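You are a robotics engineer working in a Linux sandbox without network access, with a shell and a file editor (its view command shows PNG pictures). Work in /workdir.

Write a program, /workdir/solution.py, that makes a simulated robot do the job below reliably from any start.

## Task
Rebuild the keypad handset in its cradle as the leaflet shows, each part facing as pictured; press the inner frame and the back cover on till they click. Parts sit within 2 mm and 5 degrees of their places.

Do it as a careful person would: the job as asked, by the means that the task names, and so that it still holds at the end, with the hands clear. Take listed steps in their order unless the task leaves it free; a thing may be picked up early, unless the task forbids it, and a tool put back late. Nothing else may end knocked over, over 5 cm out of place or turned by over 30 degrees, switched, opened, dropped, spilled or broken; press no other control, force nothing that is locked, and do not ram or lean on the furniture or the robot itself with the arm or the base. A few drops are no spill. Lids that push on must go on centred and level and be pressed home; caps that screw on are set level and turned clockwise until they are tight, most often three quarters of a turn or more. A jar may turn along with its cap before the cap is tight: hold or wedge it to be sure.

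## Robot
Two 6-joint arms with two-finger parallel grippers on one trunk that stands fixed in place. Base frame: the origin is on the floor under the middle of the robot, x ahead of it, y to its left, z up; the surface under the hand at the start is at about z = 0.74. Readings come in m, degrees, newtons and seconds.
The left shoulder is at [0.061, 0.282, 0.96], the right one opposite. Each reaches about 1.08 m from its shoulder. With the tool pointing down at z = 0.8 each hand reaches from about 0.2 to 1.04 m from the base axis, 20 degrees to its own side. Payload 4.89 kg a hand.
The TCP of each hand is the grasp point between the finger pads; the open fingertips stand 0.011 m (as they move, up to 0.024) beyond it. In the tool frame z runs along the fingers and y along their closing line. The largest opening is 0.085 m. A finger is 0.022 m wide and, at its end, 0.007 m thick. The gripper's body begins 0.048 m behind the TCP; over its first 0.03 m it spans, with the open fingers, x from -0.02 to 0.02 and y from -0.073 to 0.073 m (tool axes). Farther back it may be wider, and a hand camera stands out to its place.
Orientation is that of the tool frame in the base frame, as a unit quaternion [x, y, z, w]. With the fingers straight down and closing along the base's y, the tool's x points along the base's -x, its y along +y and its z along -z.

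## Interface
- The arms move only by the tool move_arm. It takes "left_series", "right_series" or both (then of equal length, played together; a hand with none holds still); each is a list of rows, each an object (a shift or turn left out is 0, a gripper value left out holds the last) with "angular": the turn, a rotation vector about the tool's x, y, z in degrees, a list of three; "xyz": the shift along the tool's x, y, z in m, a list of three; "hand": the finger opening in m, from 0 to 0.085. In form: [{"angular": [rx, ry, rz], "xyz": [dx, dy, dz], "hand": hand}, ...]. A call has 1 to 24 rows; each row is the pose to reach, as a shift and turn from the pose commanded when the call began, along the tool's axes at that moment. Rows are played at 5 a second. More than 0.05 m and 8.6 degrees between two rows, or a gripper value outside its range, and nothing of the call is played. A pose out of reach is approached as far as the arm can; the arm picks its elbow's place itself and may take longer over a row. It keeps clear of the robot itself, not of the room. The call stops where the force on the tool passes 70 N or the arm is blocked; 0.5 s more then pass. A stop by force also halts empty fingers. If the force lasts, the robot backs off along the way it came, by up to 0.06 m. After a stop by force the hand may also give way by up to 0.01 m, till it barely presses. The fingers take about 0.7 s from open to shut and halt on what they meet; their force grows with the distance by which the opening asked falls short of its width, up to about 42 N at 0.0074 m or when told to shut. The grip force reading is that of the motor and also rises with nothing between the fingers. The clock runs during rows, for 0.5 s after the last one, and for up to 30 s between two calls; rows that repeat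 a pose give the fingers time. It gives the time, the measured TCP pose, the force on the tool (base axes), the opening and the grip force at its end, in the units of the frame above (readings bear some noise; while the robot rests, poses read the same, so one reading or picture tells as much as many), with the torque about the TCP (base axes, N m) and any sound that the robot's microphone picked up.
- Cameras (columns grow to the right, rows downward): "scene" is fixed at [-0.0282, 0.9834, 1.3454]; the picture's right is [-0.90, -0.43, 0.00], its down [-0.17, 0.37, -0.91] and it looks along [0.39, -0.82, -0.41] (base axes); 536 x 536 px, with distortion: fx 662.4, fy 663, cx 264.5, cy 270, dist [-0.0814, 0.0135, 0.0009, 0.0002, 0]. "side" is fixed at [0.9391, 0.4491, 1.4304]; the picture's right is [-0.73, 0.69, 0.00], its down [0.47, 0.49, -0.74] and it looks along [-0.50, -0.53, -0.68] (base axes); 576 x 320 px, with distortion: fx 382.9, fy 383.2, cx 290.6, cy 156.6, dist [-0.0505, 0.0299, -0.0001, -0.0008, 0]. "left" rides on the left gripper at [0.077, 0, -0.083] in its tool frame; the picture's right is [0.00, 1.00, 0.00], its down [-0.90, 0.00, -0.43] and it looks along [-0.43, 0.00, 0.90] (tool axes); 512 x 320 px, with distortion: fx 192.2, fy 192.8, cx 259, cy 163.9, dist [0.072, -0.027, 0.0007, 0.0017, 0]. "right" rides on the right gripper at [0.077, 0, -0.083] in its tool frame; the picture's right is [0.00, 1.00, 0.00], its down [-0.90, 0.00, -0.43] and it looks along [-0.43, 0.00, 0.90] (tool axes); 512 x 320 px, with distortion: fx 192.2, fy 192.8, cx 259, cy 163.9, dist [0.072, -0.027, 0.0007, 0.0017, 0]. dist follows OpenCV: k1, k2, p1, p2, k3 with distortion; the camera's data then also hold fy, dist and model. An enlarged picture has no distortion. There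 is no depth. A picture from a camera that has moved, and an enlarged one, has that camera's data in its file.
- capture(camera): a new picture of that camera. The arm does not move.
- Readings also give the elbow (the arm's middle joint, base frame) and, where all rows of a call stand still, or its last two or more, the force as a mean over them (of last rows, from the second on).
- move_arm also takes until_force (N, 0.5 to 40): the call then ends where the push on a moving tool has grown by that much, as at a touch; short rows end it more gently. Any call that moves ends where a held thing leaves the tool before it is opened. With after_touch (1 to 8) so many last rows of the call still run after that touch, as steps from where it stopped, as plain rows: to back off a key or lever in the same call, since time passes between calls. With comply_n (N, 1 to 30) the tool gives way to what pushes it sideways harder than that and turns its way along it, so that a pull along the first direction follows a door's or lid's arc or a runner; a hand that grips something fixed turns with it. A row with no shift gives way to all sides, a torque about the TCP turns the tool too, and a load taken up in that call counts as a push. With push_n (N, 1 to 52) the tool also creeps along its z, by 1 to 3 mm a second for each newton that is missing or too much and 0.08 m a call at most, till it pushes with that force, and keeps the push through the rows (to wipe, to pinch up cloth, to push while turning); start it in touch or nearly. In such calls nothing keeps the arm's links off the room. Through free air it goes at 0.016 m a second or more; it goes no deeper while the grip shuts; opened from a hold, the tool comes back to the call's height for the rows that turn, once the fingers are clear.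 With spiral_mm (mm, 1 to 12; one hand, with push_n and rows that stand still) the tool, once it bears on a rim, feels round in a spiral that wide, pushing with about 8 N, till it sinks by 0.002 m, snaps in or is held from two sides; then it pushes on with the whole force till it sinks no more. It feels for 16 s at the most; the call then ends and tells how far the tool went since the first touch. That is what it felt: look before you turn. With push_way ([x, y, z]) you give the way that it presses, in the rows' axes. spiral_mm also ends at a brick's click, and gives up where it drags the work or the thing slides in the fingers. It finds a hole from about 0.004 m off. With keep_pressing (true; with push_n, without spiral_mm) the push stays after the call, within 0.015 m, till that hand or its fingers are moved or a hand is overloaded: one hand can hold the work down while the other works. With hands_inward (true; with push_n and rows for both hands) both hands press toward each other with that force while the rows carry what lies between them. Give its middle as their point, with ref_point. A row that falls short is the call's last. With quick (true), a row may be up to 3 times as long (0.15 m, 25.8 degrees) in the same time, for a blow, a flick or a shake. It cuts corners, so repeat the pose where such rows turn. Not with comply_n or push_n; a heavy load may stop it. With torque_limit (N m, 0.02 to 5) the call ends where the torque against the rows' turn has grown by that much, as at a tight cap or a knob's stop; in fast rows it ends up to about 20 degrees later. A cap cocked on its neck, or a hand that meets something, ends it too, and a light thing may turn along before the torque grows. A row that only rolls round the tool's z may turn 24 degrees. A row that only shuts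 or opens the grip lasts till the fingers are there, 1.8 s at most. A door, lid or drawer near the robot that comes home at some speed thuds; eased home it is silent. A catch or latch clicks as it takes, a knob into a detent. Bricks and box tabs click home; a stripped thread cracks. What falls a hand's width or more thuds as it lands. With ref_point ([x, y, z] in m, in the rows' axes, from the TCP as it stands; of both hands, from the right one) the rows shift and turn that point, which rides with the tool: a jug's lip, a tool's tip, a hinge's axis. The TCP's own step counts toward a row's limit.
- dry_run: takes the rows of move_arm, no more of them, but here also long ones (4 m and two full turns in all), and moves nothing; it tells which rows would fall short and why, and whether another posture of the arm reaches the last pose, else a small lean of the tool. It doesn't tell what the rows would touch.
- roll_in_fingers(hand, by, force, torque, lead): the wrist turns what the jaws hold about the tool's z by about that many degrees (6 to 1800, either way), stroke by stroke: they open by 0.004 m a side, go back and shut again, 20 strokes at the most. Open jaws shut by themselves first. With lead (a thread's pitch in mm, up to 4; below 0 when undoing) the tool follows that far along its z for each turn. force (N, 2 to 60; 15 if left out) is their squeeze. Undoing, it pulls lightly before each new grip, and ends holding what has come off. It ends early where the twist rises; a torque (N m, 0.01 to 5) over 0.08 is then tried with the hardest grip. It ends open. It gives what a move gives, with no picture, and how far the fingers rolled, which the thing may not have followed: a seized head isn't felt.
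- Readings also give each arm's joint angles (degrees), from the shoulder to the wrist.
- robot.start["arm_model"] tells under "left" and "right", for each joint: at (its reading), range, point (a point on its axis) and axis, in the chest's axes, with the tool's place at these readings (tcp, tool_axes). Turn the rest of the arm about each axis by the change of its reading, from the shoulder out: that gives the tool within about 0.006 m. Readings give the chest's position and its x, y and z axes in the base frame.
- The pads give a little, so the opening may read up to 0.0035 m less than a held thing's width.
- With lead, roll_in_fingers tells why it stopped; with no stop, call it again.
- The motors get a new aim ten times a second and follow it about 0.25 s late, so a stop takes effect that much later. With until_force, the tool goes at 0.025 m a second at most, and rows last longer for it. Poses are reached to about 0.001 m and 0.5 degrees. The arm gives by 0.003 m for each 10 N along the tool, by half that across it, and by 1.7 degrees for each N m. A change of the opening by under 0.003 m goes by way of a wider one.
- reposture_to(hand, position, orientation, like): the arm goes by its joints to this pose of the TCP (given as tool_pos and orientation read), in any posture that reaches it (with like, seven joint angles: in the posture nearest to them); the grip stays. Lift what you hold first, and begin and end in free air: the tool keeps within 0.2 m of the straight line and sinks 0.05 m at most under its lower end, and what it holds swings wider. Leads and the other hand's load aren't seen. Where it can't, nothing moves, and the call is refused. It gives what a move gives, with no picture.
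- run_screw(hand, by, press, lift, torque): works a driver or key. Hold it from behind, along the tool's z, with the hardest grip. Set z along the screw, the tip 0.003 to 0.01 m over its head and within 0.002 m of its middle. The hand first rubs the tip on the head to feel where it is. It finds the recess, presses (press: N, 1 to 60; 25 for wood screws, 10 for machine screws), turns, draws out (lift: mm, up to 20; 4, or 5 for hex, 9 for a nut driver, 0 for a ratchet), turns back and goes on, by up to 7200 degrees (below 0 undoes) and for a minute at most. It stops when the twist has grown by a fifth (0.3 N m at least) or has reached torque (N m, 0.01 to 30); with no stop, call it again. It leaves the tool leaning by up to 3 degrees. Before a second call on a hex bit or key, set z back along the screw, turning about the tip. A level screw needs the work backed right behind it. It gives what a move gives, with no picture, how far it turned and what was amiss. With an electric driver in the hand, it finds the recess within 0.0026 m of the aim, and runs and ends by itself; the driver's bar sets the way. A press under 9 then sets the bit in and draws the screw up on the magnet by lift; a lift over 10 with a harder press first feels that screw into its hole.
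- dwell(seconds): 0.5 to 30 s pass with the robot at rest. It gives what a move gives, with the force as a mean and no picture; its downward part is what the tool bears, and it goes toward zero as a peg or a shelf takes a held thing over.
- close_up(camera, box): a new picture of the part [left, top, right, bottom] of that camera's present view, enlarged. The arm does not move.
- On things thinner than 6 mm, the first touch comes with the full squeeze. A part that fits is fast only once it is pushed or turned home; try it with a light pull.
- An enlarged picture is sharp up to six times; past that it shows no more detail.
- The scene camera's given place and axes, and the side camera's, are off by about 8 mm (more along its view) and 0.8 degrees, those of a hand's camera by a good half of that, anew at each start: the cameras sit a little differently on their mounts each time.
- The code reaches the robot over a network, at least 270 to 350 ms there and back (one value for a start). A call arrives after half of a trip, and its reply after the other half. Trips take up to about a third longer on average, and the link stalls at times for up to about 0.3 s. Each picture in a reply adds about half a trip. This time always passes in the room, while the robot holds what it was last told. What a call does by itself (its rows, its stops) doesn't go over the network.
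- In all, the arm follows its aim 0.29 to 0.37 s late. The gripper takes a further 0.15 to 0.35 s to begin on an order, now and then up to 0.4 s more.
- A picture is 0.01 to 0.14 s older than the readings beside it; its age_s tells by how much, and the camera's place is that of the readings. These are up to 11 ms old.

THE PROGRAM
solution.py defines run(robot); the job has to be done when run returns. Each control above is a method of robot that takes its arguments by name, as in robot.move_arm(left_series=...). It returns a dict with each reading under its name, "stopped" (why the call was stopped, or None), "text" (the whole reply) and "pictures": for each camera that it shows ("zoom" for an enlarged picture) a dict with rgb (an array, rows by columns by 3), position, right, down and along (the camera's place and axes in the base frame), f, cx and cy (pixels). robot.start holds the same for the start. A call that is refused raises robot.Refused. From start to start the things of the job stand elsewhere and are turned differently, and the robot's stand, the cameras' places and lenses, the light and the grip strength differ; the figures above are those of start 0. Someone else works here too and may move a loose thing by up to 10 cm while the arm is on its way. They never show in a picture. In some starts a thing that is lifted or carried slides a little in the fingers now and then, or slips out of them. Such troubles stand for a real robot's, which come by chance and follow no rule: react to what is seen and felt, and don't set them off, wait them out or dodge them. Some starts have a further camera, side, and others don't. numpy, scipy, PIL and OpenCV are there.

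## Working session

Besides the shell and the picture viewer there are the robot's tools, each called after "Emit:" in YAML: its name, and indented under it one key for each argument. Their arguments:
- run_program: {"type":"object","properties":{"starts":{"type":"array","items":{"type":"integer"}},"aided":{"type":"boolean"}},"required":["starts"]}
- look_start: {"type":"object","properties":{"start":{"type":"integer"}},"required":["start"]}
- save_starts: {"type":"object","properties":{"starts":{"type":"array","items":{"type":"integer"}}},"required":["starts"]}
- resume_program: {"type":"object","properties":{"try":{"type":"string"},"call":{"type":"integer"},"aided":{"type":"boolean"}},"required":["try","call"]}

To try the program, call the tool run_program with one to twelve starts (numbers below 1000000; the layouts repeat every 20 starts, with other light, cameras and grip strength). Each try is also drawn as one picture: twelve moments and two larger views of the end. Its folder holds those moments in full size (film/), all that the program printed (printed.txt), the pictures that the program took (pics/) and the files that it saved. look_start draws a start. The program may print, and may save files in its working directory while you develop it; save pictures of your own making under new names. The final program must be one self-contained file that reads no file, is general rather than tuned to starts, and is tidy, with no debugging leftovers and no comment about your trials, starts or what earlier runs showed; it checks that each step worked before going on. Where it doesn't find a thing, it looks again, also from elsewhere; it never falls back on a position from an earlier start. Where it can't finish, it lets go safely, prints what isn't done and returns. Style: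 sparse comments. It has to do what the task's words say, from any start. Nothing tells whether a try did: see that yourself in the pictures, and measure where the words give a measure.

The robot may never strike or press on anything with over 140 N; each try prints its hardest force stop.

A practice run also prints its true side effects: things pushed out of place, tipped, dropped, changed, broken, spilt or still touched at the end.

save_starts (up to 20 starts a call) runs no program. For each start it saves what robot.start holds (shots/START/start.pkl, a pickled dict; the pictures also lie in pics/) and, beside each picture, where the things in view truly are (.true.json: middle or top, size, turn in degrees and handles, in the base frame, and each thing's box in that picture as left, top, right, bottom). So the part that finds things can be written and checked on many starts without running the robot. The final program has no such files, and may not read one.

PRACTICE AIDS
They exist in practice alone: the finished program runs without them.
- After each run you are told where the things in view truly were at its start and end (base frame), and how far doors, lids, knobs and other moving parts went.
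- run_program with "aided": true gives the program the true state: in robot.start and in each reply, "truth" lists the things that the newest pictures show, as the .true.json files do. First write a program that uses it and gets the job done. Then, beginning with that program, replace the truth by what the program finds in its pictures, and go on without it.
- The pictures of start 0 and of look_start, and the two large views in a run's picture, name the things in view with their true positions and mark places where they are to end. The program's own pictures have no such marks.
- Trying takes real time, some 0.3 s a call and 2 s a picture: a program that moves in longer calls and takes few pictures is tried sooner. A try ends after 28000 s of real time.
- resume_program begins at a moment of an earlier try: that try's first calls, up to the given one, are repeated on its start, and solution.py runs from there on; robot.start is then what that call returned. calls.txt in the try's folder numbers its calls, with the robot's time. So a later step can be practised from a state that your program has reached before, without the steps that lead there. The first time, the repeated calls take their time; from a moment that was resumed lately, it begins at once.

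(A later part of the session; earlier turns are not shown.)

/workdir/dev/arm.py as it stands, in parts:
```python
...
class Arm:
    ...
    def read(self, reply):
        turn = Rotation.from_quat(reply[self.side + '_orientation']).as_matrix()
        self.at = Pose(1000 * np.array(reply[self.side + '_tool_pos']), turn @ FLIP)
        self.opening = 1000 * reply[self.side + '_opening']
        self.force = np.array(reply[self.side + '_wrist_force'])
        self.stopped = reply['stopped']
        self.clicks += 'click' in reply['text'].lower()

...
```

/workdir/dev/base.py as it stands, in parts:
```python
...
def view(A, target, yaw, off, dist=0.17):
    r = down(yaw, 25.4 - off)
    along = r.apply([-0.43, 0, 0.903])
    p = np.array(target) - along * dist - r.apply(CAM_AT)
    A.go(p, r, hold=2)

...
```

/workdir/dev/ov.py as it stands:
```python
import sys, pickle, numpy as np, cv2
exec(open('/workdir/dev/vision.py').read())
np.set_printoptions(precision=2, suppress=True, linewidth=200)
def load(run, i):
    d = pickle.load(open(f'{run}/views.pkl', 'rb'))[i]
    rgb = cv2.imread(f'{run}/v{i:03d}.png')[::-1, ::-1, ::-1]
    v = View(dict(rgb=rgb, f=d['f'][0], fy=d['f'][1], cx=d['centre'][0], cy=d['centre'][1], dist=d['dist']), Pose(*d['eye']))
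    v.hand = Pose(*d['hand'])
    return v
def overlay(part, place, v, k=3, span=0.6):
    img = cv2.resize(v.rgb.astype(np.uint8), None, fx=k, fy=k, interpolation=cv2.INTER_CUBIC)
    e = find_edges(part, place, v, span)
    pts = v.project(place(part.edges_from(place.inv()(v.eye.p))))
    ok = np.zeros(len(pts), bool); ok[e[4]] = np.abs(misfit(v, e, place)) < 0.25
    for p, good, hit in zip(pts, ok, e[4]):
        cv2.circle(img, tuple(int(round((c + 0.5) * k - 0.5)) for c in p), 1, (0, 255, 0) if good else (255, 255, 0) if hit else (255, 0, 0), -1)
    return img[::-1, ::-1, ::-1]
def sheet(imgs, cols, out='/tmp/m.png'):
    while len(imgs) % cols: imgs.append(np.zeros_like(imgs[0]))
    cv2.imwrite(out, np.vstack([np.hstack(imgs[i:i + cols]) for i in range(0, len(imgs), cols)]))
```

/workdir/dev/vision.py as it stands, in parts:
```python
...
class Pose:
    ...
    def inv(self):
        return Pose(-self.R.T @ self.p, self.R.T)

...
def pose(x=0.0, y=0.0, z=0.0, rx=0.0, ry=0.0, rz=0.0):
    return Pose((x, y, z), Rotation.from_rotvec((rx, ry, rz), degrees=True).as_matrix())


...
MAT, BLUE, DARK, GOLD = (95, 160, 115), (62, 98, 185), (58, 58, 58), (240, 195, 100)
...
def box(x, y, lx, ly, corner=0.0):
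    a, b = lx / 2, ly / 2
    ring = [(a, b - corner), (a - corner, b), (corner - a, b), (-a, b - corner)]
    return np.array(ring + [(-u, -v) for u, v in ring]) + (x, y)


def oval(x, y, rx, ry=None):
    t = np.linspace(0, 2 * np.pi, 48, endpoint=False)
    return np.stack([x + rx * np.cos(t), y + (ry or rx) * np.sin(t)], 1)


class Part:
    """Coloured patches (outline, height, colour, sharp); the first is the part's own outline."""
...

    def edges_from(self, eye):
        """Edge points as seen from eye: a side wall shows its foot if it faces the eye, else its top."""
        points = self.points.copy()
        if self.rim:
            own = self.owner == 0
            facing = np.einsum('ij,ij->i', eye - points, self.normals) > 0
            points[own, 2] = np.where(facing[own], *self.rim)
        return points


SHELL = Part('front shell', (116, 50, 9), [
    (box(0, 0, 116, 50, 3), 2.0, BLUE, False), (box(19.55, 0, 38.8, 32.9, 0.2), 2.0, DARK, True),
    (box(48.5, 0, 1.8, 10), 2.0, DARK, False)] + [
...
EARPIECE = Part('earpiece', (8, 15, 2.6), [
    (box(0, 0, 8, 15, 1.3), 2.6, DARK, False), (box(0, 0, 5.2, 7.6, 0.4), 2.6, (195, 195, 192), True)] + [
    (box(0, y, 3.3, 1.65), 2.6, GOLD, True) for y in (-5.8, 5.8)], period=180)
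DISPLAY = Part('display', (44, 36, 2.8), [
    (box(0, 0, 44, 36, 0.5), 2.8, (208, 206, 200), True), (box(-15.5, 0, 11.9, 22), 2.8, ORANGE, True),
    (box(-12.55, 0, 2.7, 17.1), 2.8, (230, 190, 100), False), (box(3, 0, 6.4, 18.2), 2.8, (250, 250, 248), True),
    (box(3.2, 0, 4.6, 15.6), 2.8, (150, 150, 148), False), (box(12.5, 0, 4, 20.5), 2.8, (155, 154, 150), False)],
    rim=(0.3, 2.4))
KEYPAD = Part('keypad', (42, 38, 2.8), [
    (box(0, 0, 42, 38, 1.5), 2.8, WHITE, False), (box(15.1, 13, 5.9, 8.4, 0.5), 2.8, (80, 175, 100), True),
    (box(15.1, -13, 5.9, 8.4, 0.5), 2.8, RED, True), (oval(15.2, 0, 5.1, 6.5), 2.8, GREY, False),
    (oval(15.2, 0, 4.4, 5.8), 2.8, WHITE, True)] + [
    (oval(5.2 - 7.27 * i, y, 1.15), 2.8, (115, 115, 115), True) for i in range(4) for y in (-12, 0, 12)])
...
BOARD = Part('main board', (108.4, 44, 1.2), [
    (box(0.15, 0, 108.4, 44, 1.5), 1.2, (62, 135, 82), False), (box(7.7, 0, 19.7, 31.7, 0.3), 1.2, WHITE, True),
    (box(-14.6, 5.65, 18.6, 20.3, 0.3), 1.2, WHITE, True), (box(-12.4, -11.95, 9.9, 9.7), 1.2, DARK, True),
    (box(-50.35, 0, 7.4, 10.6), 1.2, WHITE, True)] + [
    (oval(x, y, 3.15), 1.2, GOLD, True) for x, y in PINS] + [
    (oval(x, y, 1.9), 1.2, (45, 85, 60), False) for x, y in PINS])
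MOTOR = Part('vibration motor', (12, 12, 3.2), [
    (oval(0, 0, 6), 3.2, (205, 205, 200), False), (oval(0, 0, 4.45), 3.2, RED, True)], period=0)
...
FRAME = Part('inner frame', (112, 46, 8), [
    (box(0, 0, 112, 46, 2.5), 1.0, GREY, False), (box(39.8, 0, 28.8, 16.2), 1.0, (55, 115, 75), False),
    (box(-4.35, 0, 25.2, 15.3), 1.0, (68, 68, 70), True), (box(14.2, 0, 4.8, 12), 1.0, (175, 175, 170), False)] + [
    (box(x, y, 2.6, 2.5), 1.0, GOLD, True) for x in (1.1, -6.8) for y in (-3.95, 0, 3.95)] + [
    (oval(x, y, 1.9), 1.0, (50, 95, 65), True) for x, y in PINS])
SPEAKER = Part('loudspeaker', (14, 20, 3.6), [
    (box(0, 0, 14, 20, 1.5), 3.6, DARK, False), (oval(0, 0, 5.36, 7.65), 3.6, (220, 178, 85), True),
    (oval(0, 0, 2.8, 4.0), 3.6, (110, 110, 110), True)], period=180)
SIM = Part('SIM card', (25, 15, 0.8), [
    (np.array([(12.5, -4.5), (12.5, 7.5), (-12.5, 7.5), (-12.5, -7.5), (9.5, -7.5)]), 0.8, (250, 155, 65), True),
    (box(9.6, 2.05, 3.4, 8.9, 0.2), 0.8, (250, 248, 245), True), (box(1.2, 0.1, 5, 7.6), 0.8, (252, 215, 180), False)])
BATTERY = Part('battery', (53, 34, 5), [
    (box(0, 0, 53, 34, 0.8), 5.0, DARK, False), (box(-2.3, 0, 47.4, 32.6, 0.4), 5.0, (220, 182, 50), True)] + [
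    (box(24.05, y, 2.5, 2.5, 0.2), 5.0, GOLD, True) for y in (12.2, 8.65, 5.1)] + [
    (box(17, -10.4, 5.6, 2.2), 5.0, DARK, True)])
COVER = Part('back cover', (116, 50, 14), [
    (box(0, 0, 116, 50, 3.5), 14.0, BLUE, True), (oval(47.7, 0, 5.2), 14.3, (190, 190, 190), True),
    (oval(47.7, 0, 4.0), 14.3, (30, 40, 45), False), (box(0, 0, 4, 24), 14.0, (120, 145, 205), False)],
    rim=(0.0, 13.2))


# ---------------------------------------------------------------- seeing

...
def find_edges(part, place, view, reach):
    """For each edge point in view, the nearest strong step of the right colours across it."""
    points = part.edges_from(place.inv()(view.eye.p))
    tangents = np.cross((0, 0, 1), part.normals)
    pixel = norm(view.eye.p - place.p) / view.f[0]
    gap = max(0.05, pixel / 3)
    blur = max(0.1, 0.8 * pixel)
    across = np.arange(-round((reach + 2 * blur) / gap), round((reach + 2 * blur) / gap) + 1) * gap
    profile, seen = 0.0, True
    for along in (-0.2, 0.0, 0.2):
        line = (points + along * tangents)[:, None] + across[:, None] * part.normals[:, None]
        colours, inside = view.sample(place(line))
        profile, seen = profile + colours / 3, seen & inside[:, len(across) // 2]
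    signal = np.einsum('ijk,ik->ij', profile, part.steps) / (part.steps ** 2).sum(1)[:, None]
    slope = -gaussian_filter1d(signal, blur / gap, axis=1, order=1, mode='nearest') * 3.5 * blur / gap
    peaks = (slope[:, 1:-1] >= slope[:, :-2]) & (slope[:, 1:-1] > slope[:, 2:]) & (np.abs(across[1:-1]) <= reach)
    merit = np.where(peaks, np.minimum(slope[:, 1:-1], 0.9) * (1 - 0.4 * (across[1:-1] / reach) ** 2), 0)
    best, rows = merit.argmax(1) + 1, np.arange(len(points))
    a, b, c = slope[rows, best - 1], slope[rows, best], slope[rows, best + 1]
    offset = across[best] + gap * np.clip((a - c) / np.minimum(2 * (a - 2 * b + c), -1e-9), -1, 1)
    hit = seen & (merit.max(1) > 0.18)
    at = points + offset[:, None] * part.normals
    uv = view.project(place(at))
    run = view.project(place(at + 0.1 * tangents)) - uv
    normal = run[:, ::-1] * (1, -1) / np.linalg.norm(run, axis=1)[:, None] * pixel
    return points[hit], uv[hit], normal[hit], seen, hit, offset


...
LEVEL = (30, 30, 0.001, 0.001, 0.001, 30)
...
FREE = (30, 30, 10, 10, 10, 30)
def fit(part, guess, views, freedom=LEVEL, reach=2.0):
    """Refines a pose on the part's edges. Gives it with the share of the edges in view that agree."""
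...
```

View /tmp/m.png

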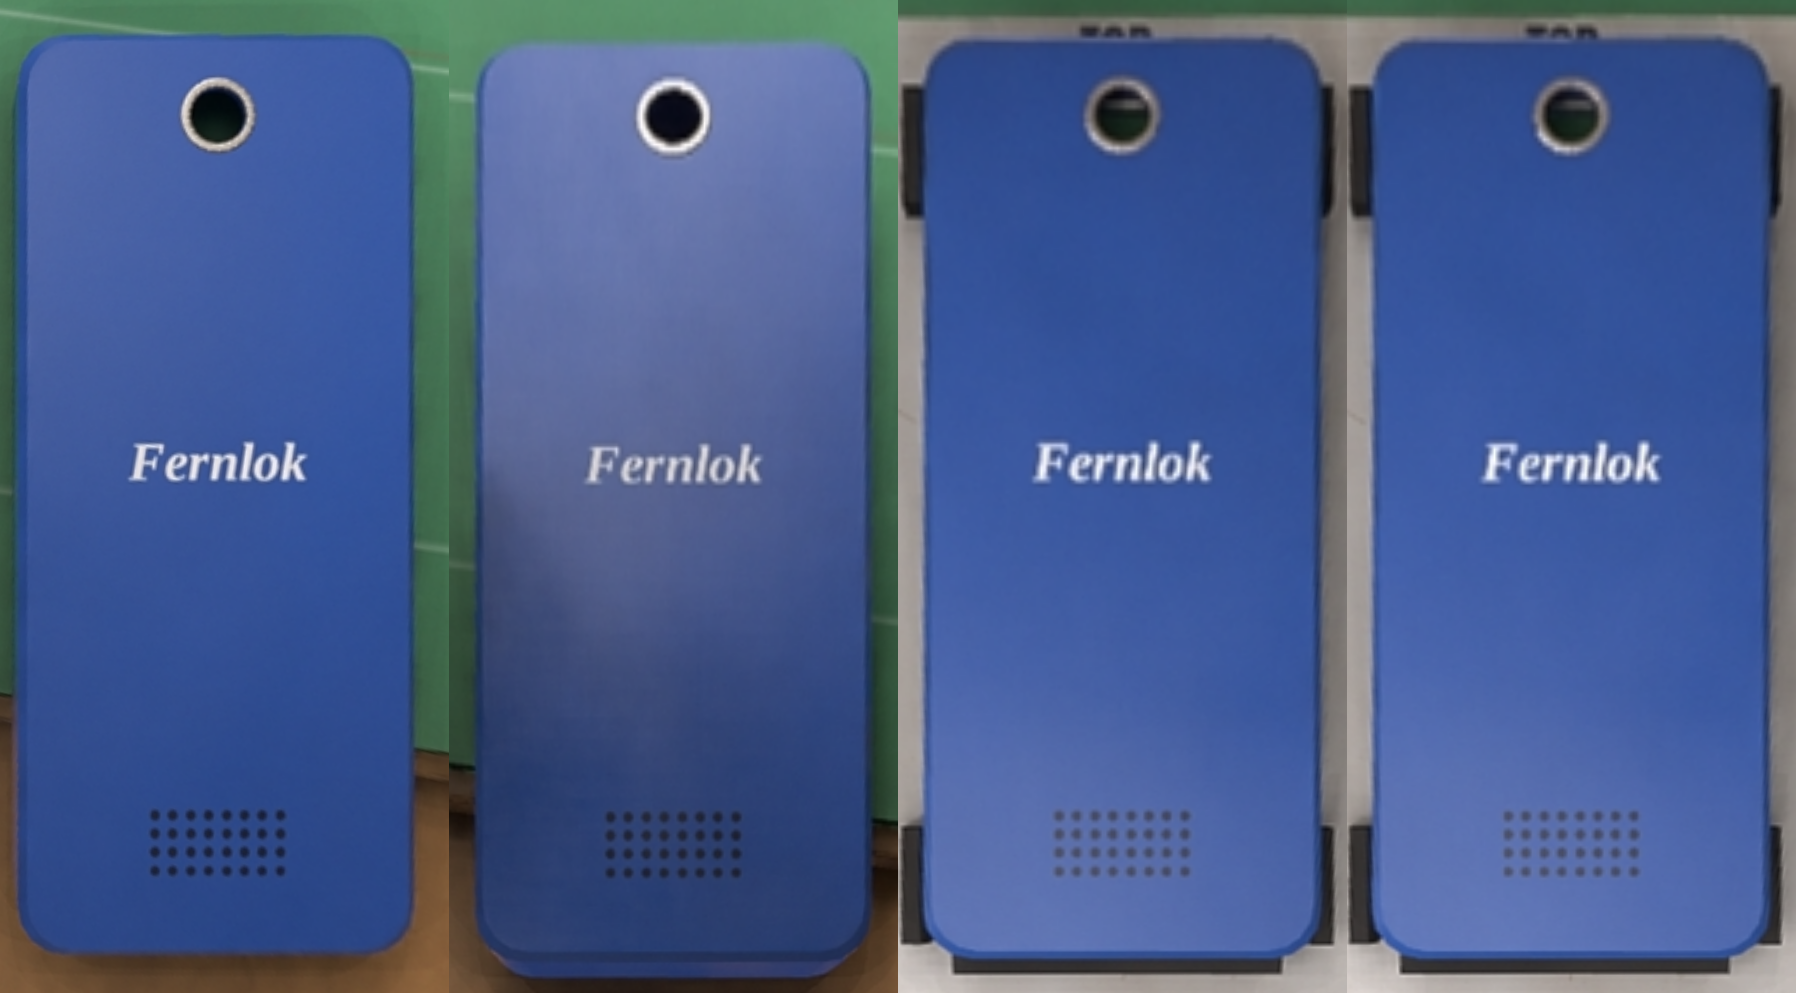

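```bash
cd /workdir; python3 - <<'EOF'
s = open('dev/vision.py').read()
a = s.index("COVER = Part("); b = s.index("# ---------------------------------------------------------------- seeing")
s = s[:a] + '''COVER = Part('back cover', (116, 50, 14), [
    (box(0, 0, 116, 50, 3.5), 14.0, BLUE, True), (oval(47.6, 0, 4.62), 14.1, (190, 190, 190), True),
    (oval(47.6, 0, 3.58), 14.1, (30, 40, 45), True), (box(5, 0, 3.6, 22), 14.0, (130, 150, 205), False),
    (box(-43.4, 0, 8.2, 17), 14.0, (58, 84, 150), False)], rim=(0.0, 13.2))


''' + s[b:]
a = s.index("    def edges_from("); b = s.index("SHELL = Part(")
s = s[:a] + '''    def edges_from(self, eye):
        """Edge points as seen from eye, and which are clear: a wall shows its foot or its top, or mirrors."""
        points, clear = self.points.copy(), np.ones(len(self.points), bool)
        if self.rim:
            own = self.owner == 0
            facing = np.einsum('ij,ij->i', eye - points, self.normals)[own] / abs(eye[2])
            points[own, 2] = np.where(facing > 0, *self.rim)
            clear[own] = (facing < 0.02) | (facing > 0.3) | (self.face < 10)
        return points, clear


''' + s[b:]
s = s.replace("points = part.edges_from(place.inv()(view.eye.p))", "points, seen = part.edges_from(place.inv()(view.eye.p))")
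s = s.replace("    profile, seen = 0.0, True\n", "    profile = 0.0\n")
open('dev/vision.py','w').write(s)
s = open('dev/ov.py').read()
s = s.replace("part.edges_from(place.inv()(v.eye.p)))", "part.edges_from(place.inv()(v.eye.p))[0])")
open('dev/ov.py','w').write(s)
EOF
cat > /tmp/a.py <<'EOF'
exec(open('/workdir/dev/ov.py').read())
R = 'runs/015_start1'
def show(tag, part, g, ids, fr=FREE):
    V = [load(R, i) for i in ids]
    p, s = fit(part, g, V, LEVEL)
    q, s2 = fit(part, p, V, fr)
    print(f'{tag:8s}{part.name:16s}', ids, 'level', p.p, round(p.yaw, 2), round(s, 2), ' free', q.p, q.turn, round(s2, 2))
    return q, V
show('mat', COVER, pose(399.1, -233.9, 748, rz=97.4), [86]); show('mat', COVER, pose(399.1, -233.9, 748, rz=97.4), [86, 87])
show('placed', COVER, pose(413.3, 50.3, 763.8), [91, 92])
for part, xy, i in ((EARPIECE, (488, 215), 14), (DISPLAY, (463, 145), 21), (KEYPAD, (363, 145), 28), (BOARD, (413, 295), 35), (MOTOR, (338, 215), 42), (FRAME, (413, -45), 57), (SIM, (428, -120), 65), (SPEAKER, (493, -120), 72), (BATTERY, (343, -120), 79)):
    show('stand', part, pose(*xy, 755), [i]); show('stand', part, pose(*xy, 755), [i, i + 1])
for part, p, i in ((EARPIECE, (461.5, 50, 764), 20), (DISPLAY, (432.6, 49.5, 764), 27), (KEYPAD, (386.9, 50, 764), 34), (BOARD, (413, 50.3, 767.2), 41), (MOTOR, (446.4, 49.7, 768.4), 48), (FRAME, (413, 50, 769.4), 63), (SIM, (409.3, 50.7, 769.4), 71), (SPEAKER, (371.3, 50.9, 769.4), 78), (BATTERY, (409.1, 50.3, 770.4), 85)):
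    show('placed', part, pose(*p), [i - 1, i])
q, V = show('pressed', FRAME, pose(413.5, 50.5, 768.4), [64])
q2, V2 = show('pressed', FRAME, pose(413.5, 50.5, 768.4), [63])
sheet([overlay(FRAME, q, V[0], 2), overlay(FRAME, q2, V2[0], 2)] + [cv2.resize(cv2.imread(f'{R}/v{i:03d}.png'), None, fx=2, fy=2) for i in (70, 71, 77, 78)], 2)
EOF
python3 /tmp/a.py | sed 's/-0\. /0.  /g'
```

```text
mat     back cover       [86] level [ 398.94 -234.19  748.  ] 97.47 0.84  free [ 399.13 -233.98  747.37] [-0.31  0.35 97.41] 0.98
mat     back cover       [86, 87] level [ 399.17 -234.12  748.  ] 97.6 0.82  free [ 399.17 -234.03  747.63] [ 0.28 -0.23 97.6 ] 0.93
placed  back cover       [91, 92] level [413.46  50.27 763.8 ] -0.03 0.78  free [413.45  50.25 763.63] [-0.15 -0.43  0.02] 0.79
stand   earpiece         [14] level [488.09 214.91 755.  ] -0.09 1.0  free [488.06 214.95 754.98] [0.88 0.78 0.09] 1.0
stand   earpiece         [14, 15] level [487.87 214.87 755.  ] 0.16 0.9  free [487.88 214.92 755.52] [ 0.03  0.76 -0.07] 1.0
stand   display          [21] level [462.87 145.   755.  ] 0.05 1.0  free [462.81 145.   755.29] [0.18 0.72 0.07] 0.99
stand   display          [21, 22] level [462.92 145.02 755.  ] 0.04 0.73  free [462.75 145.02 755.82] [0.24 0.63 0.08] 1.0
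stand   keypad           [28] level [363.11 144.92 755.  ] 0.01 1.0  free [363.13 144.92 754.88] [-0.04  0.39  0.  ] 1.0
stand   keypad           [28, 29] level [363.17 144.9  755.  ] -0.01 1.0  free [363.01 144.9  755.4 ] [0.1  0.41 0.02] 1.0
stand   main board       [35] level [412.77 294.98 755.  ] 0.03 0.99  free [412.72 294.97 755.1 ] [ 0.08 -0.44  0.02] 0.99
stand   main board       [35, 36] level [412.8  294.94 755.  ] 0.05 0.88  free [412.7  294.89 755.41] [ 0.09 -0.34  0.02] 0.99
stand   vibration motor  [42] level [337.97 214.95 755.  ] -0.0 1.0  free [338.48 214.95 752.97] [-0.36 -0.95 0.   ] 1.0
stand   vibration motor  [42, 43] level [338.06 214.93 755.  ] -0.0 1.0  free [337.71 214.9  755.71] [-0.03  2.03 0.   ] 1.0
stand   inner frame      [57] level [412.99 -45.23 755.  ] 0.04 0.97  free [413.02 -45.24 754.82] [-0.22 -0.34  0.03] 0.96
stand   inner frame      [57, 58] level [413.09 -45.27 755.  ] 0.04 0.96  free [412.95 -45.27 755.3 ] [-0.18  0.05  0.02] 0.98
stand   SIM card         [65] level [ 428.27 -119.96  755.  ] -0.04 1.0  free [ 428.22 -119.96  755.04] [ 0.72 -1.36  0.06] 0.97
stand   SIM card         [65, 66] level [ 428.26 -119.88  755.  ] -0.3 0.98  free [ 428.29 -119.91  754.81] [-0.05 -1.32  0.2 ] 0.98
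stand   loudspeaker      [72] level [ 493.43 -120.01  755.  ] 0.06 1.0  free [ 493.39 -120.02  755.19] [-0.3  -0.19 -0.09] 1.0
stand   loudspeaker      [72, 73] level [ 493.39 -119.95  755.  ] 0.02 1.0  free [ 493.53 -119.95  754.7 ] [-0.17 -0.46 -0.02] 1.0
stand   battery          [79] level [ 343.31 -119.91  755.  ] -0.08 1.0  free [ 343.21 -119.91  755.37] [-0.56  0.85 -0.18] 0.97
stand   battery          [79, 80] level [ 343.4  -119.88  755.  ] -0.2 0.98  free [ 343.2  -119.87  755.51] [-0.1   0.57 -0.16] 0.99
placed  earpiece         [19, 20] level [461.41  50.17 764.  ] 0.62 0.77  free [461.3   50.18 764.51] [0.18 0.91 0.63] 1.0
placed  display          [26, 27] level [432.72  49.21 764.  ] 0.27 0.95  free [432.55  49.2  764.49] [0.12 0.49 0.29] 1.0
placed  keypad           [33, 34] level [386.86  49.91 764.  ] 0.1 1.0  free [386.74  49.91 764.3 ] [0.07 0.3  0.11] 1.0
placed  main board       [40, 41] level [413.1   50.27 767.2 ] 0.3 0.93  free [413.05  50.26 767.37] [ 0.08 -0.39  0.27] 0.98
placed  vibration motor  [47, 48] level [446.5   49.78 768.4 ] 0.0 1.0  free [446.31  49.82 768.67] [0.62 1.38 0.  ] 1.0
placed  inner frame      [62, 63] level [413.14  50.1  769.4 ] -0.1 0.91  free [413.12  50.1  769.47] [-0.07 -0.39 -0.09] 0.96
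placed  SIM card         [70, 71] level [409.35  50.83 769.4 ] -1.15 1.0  free [409.38  50.83 769.29] [ 0.22 -0.74 -0.99] 0.99
placed  loudspeaker      [77, 78] level [371.33  50.89 769.4 ] 0.13 1.0  free [371.08  50.96 770.1 ] [0.09 0.3  0.16] 1.0
placed  battery          [84, 85] level [409.44  50.2  770.4 ] 0.16 0.73  free [409.03  50.31 771.29] [-0.2   0.32 -0.04] 1.0
pressed inner frame      [64] level [413.7   50.85 768.4 ] -0.03 0.92  free [413.67  50.85 768.55] [-0.16 -0.3  -0.02] 0.9
pressed inner frame      [63] level [413.37  50.01 768.4 ] -0.01 0.69  free [413.1   50.06 769.73] [-0.07 -0.35 -0.1 ] 0.94
```

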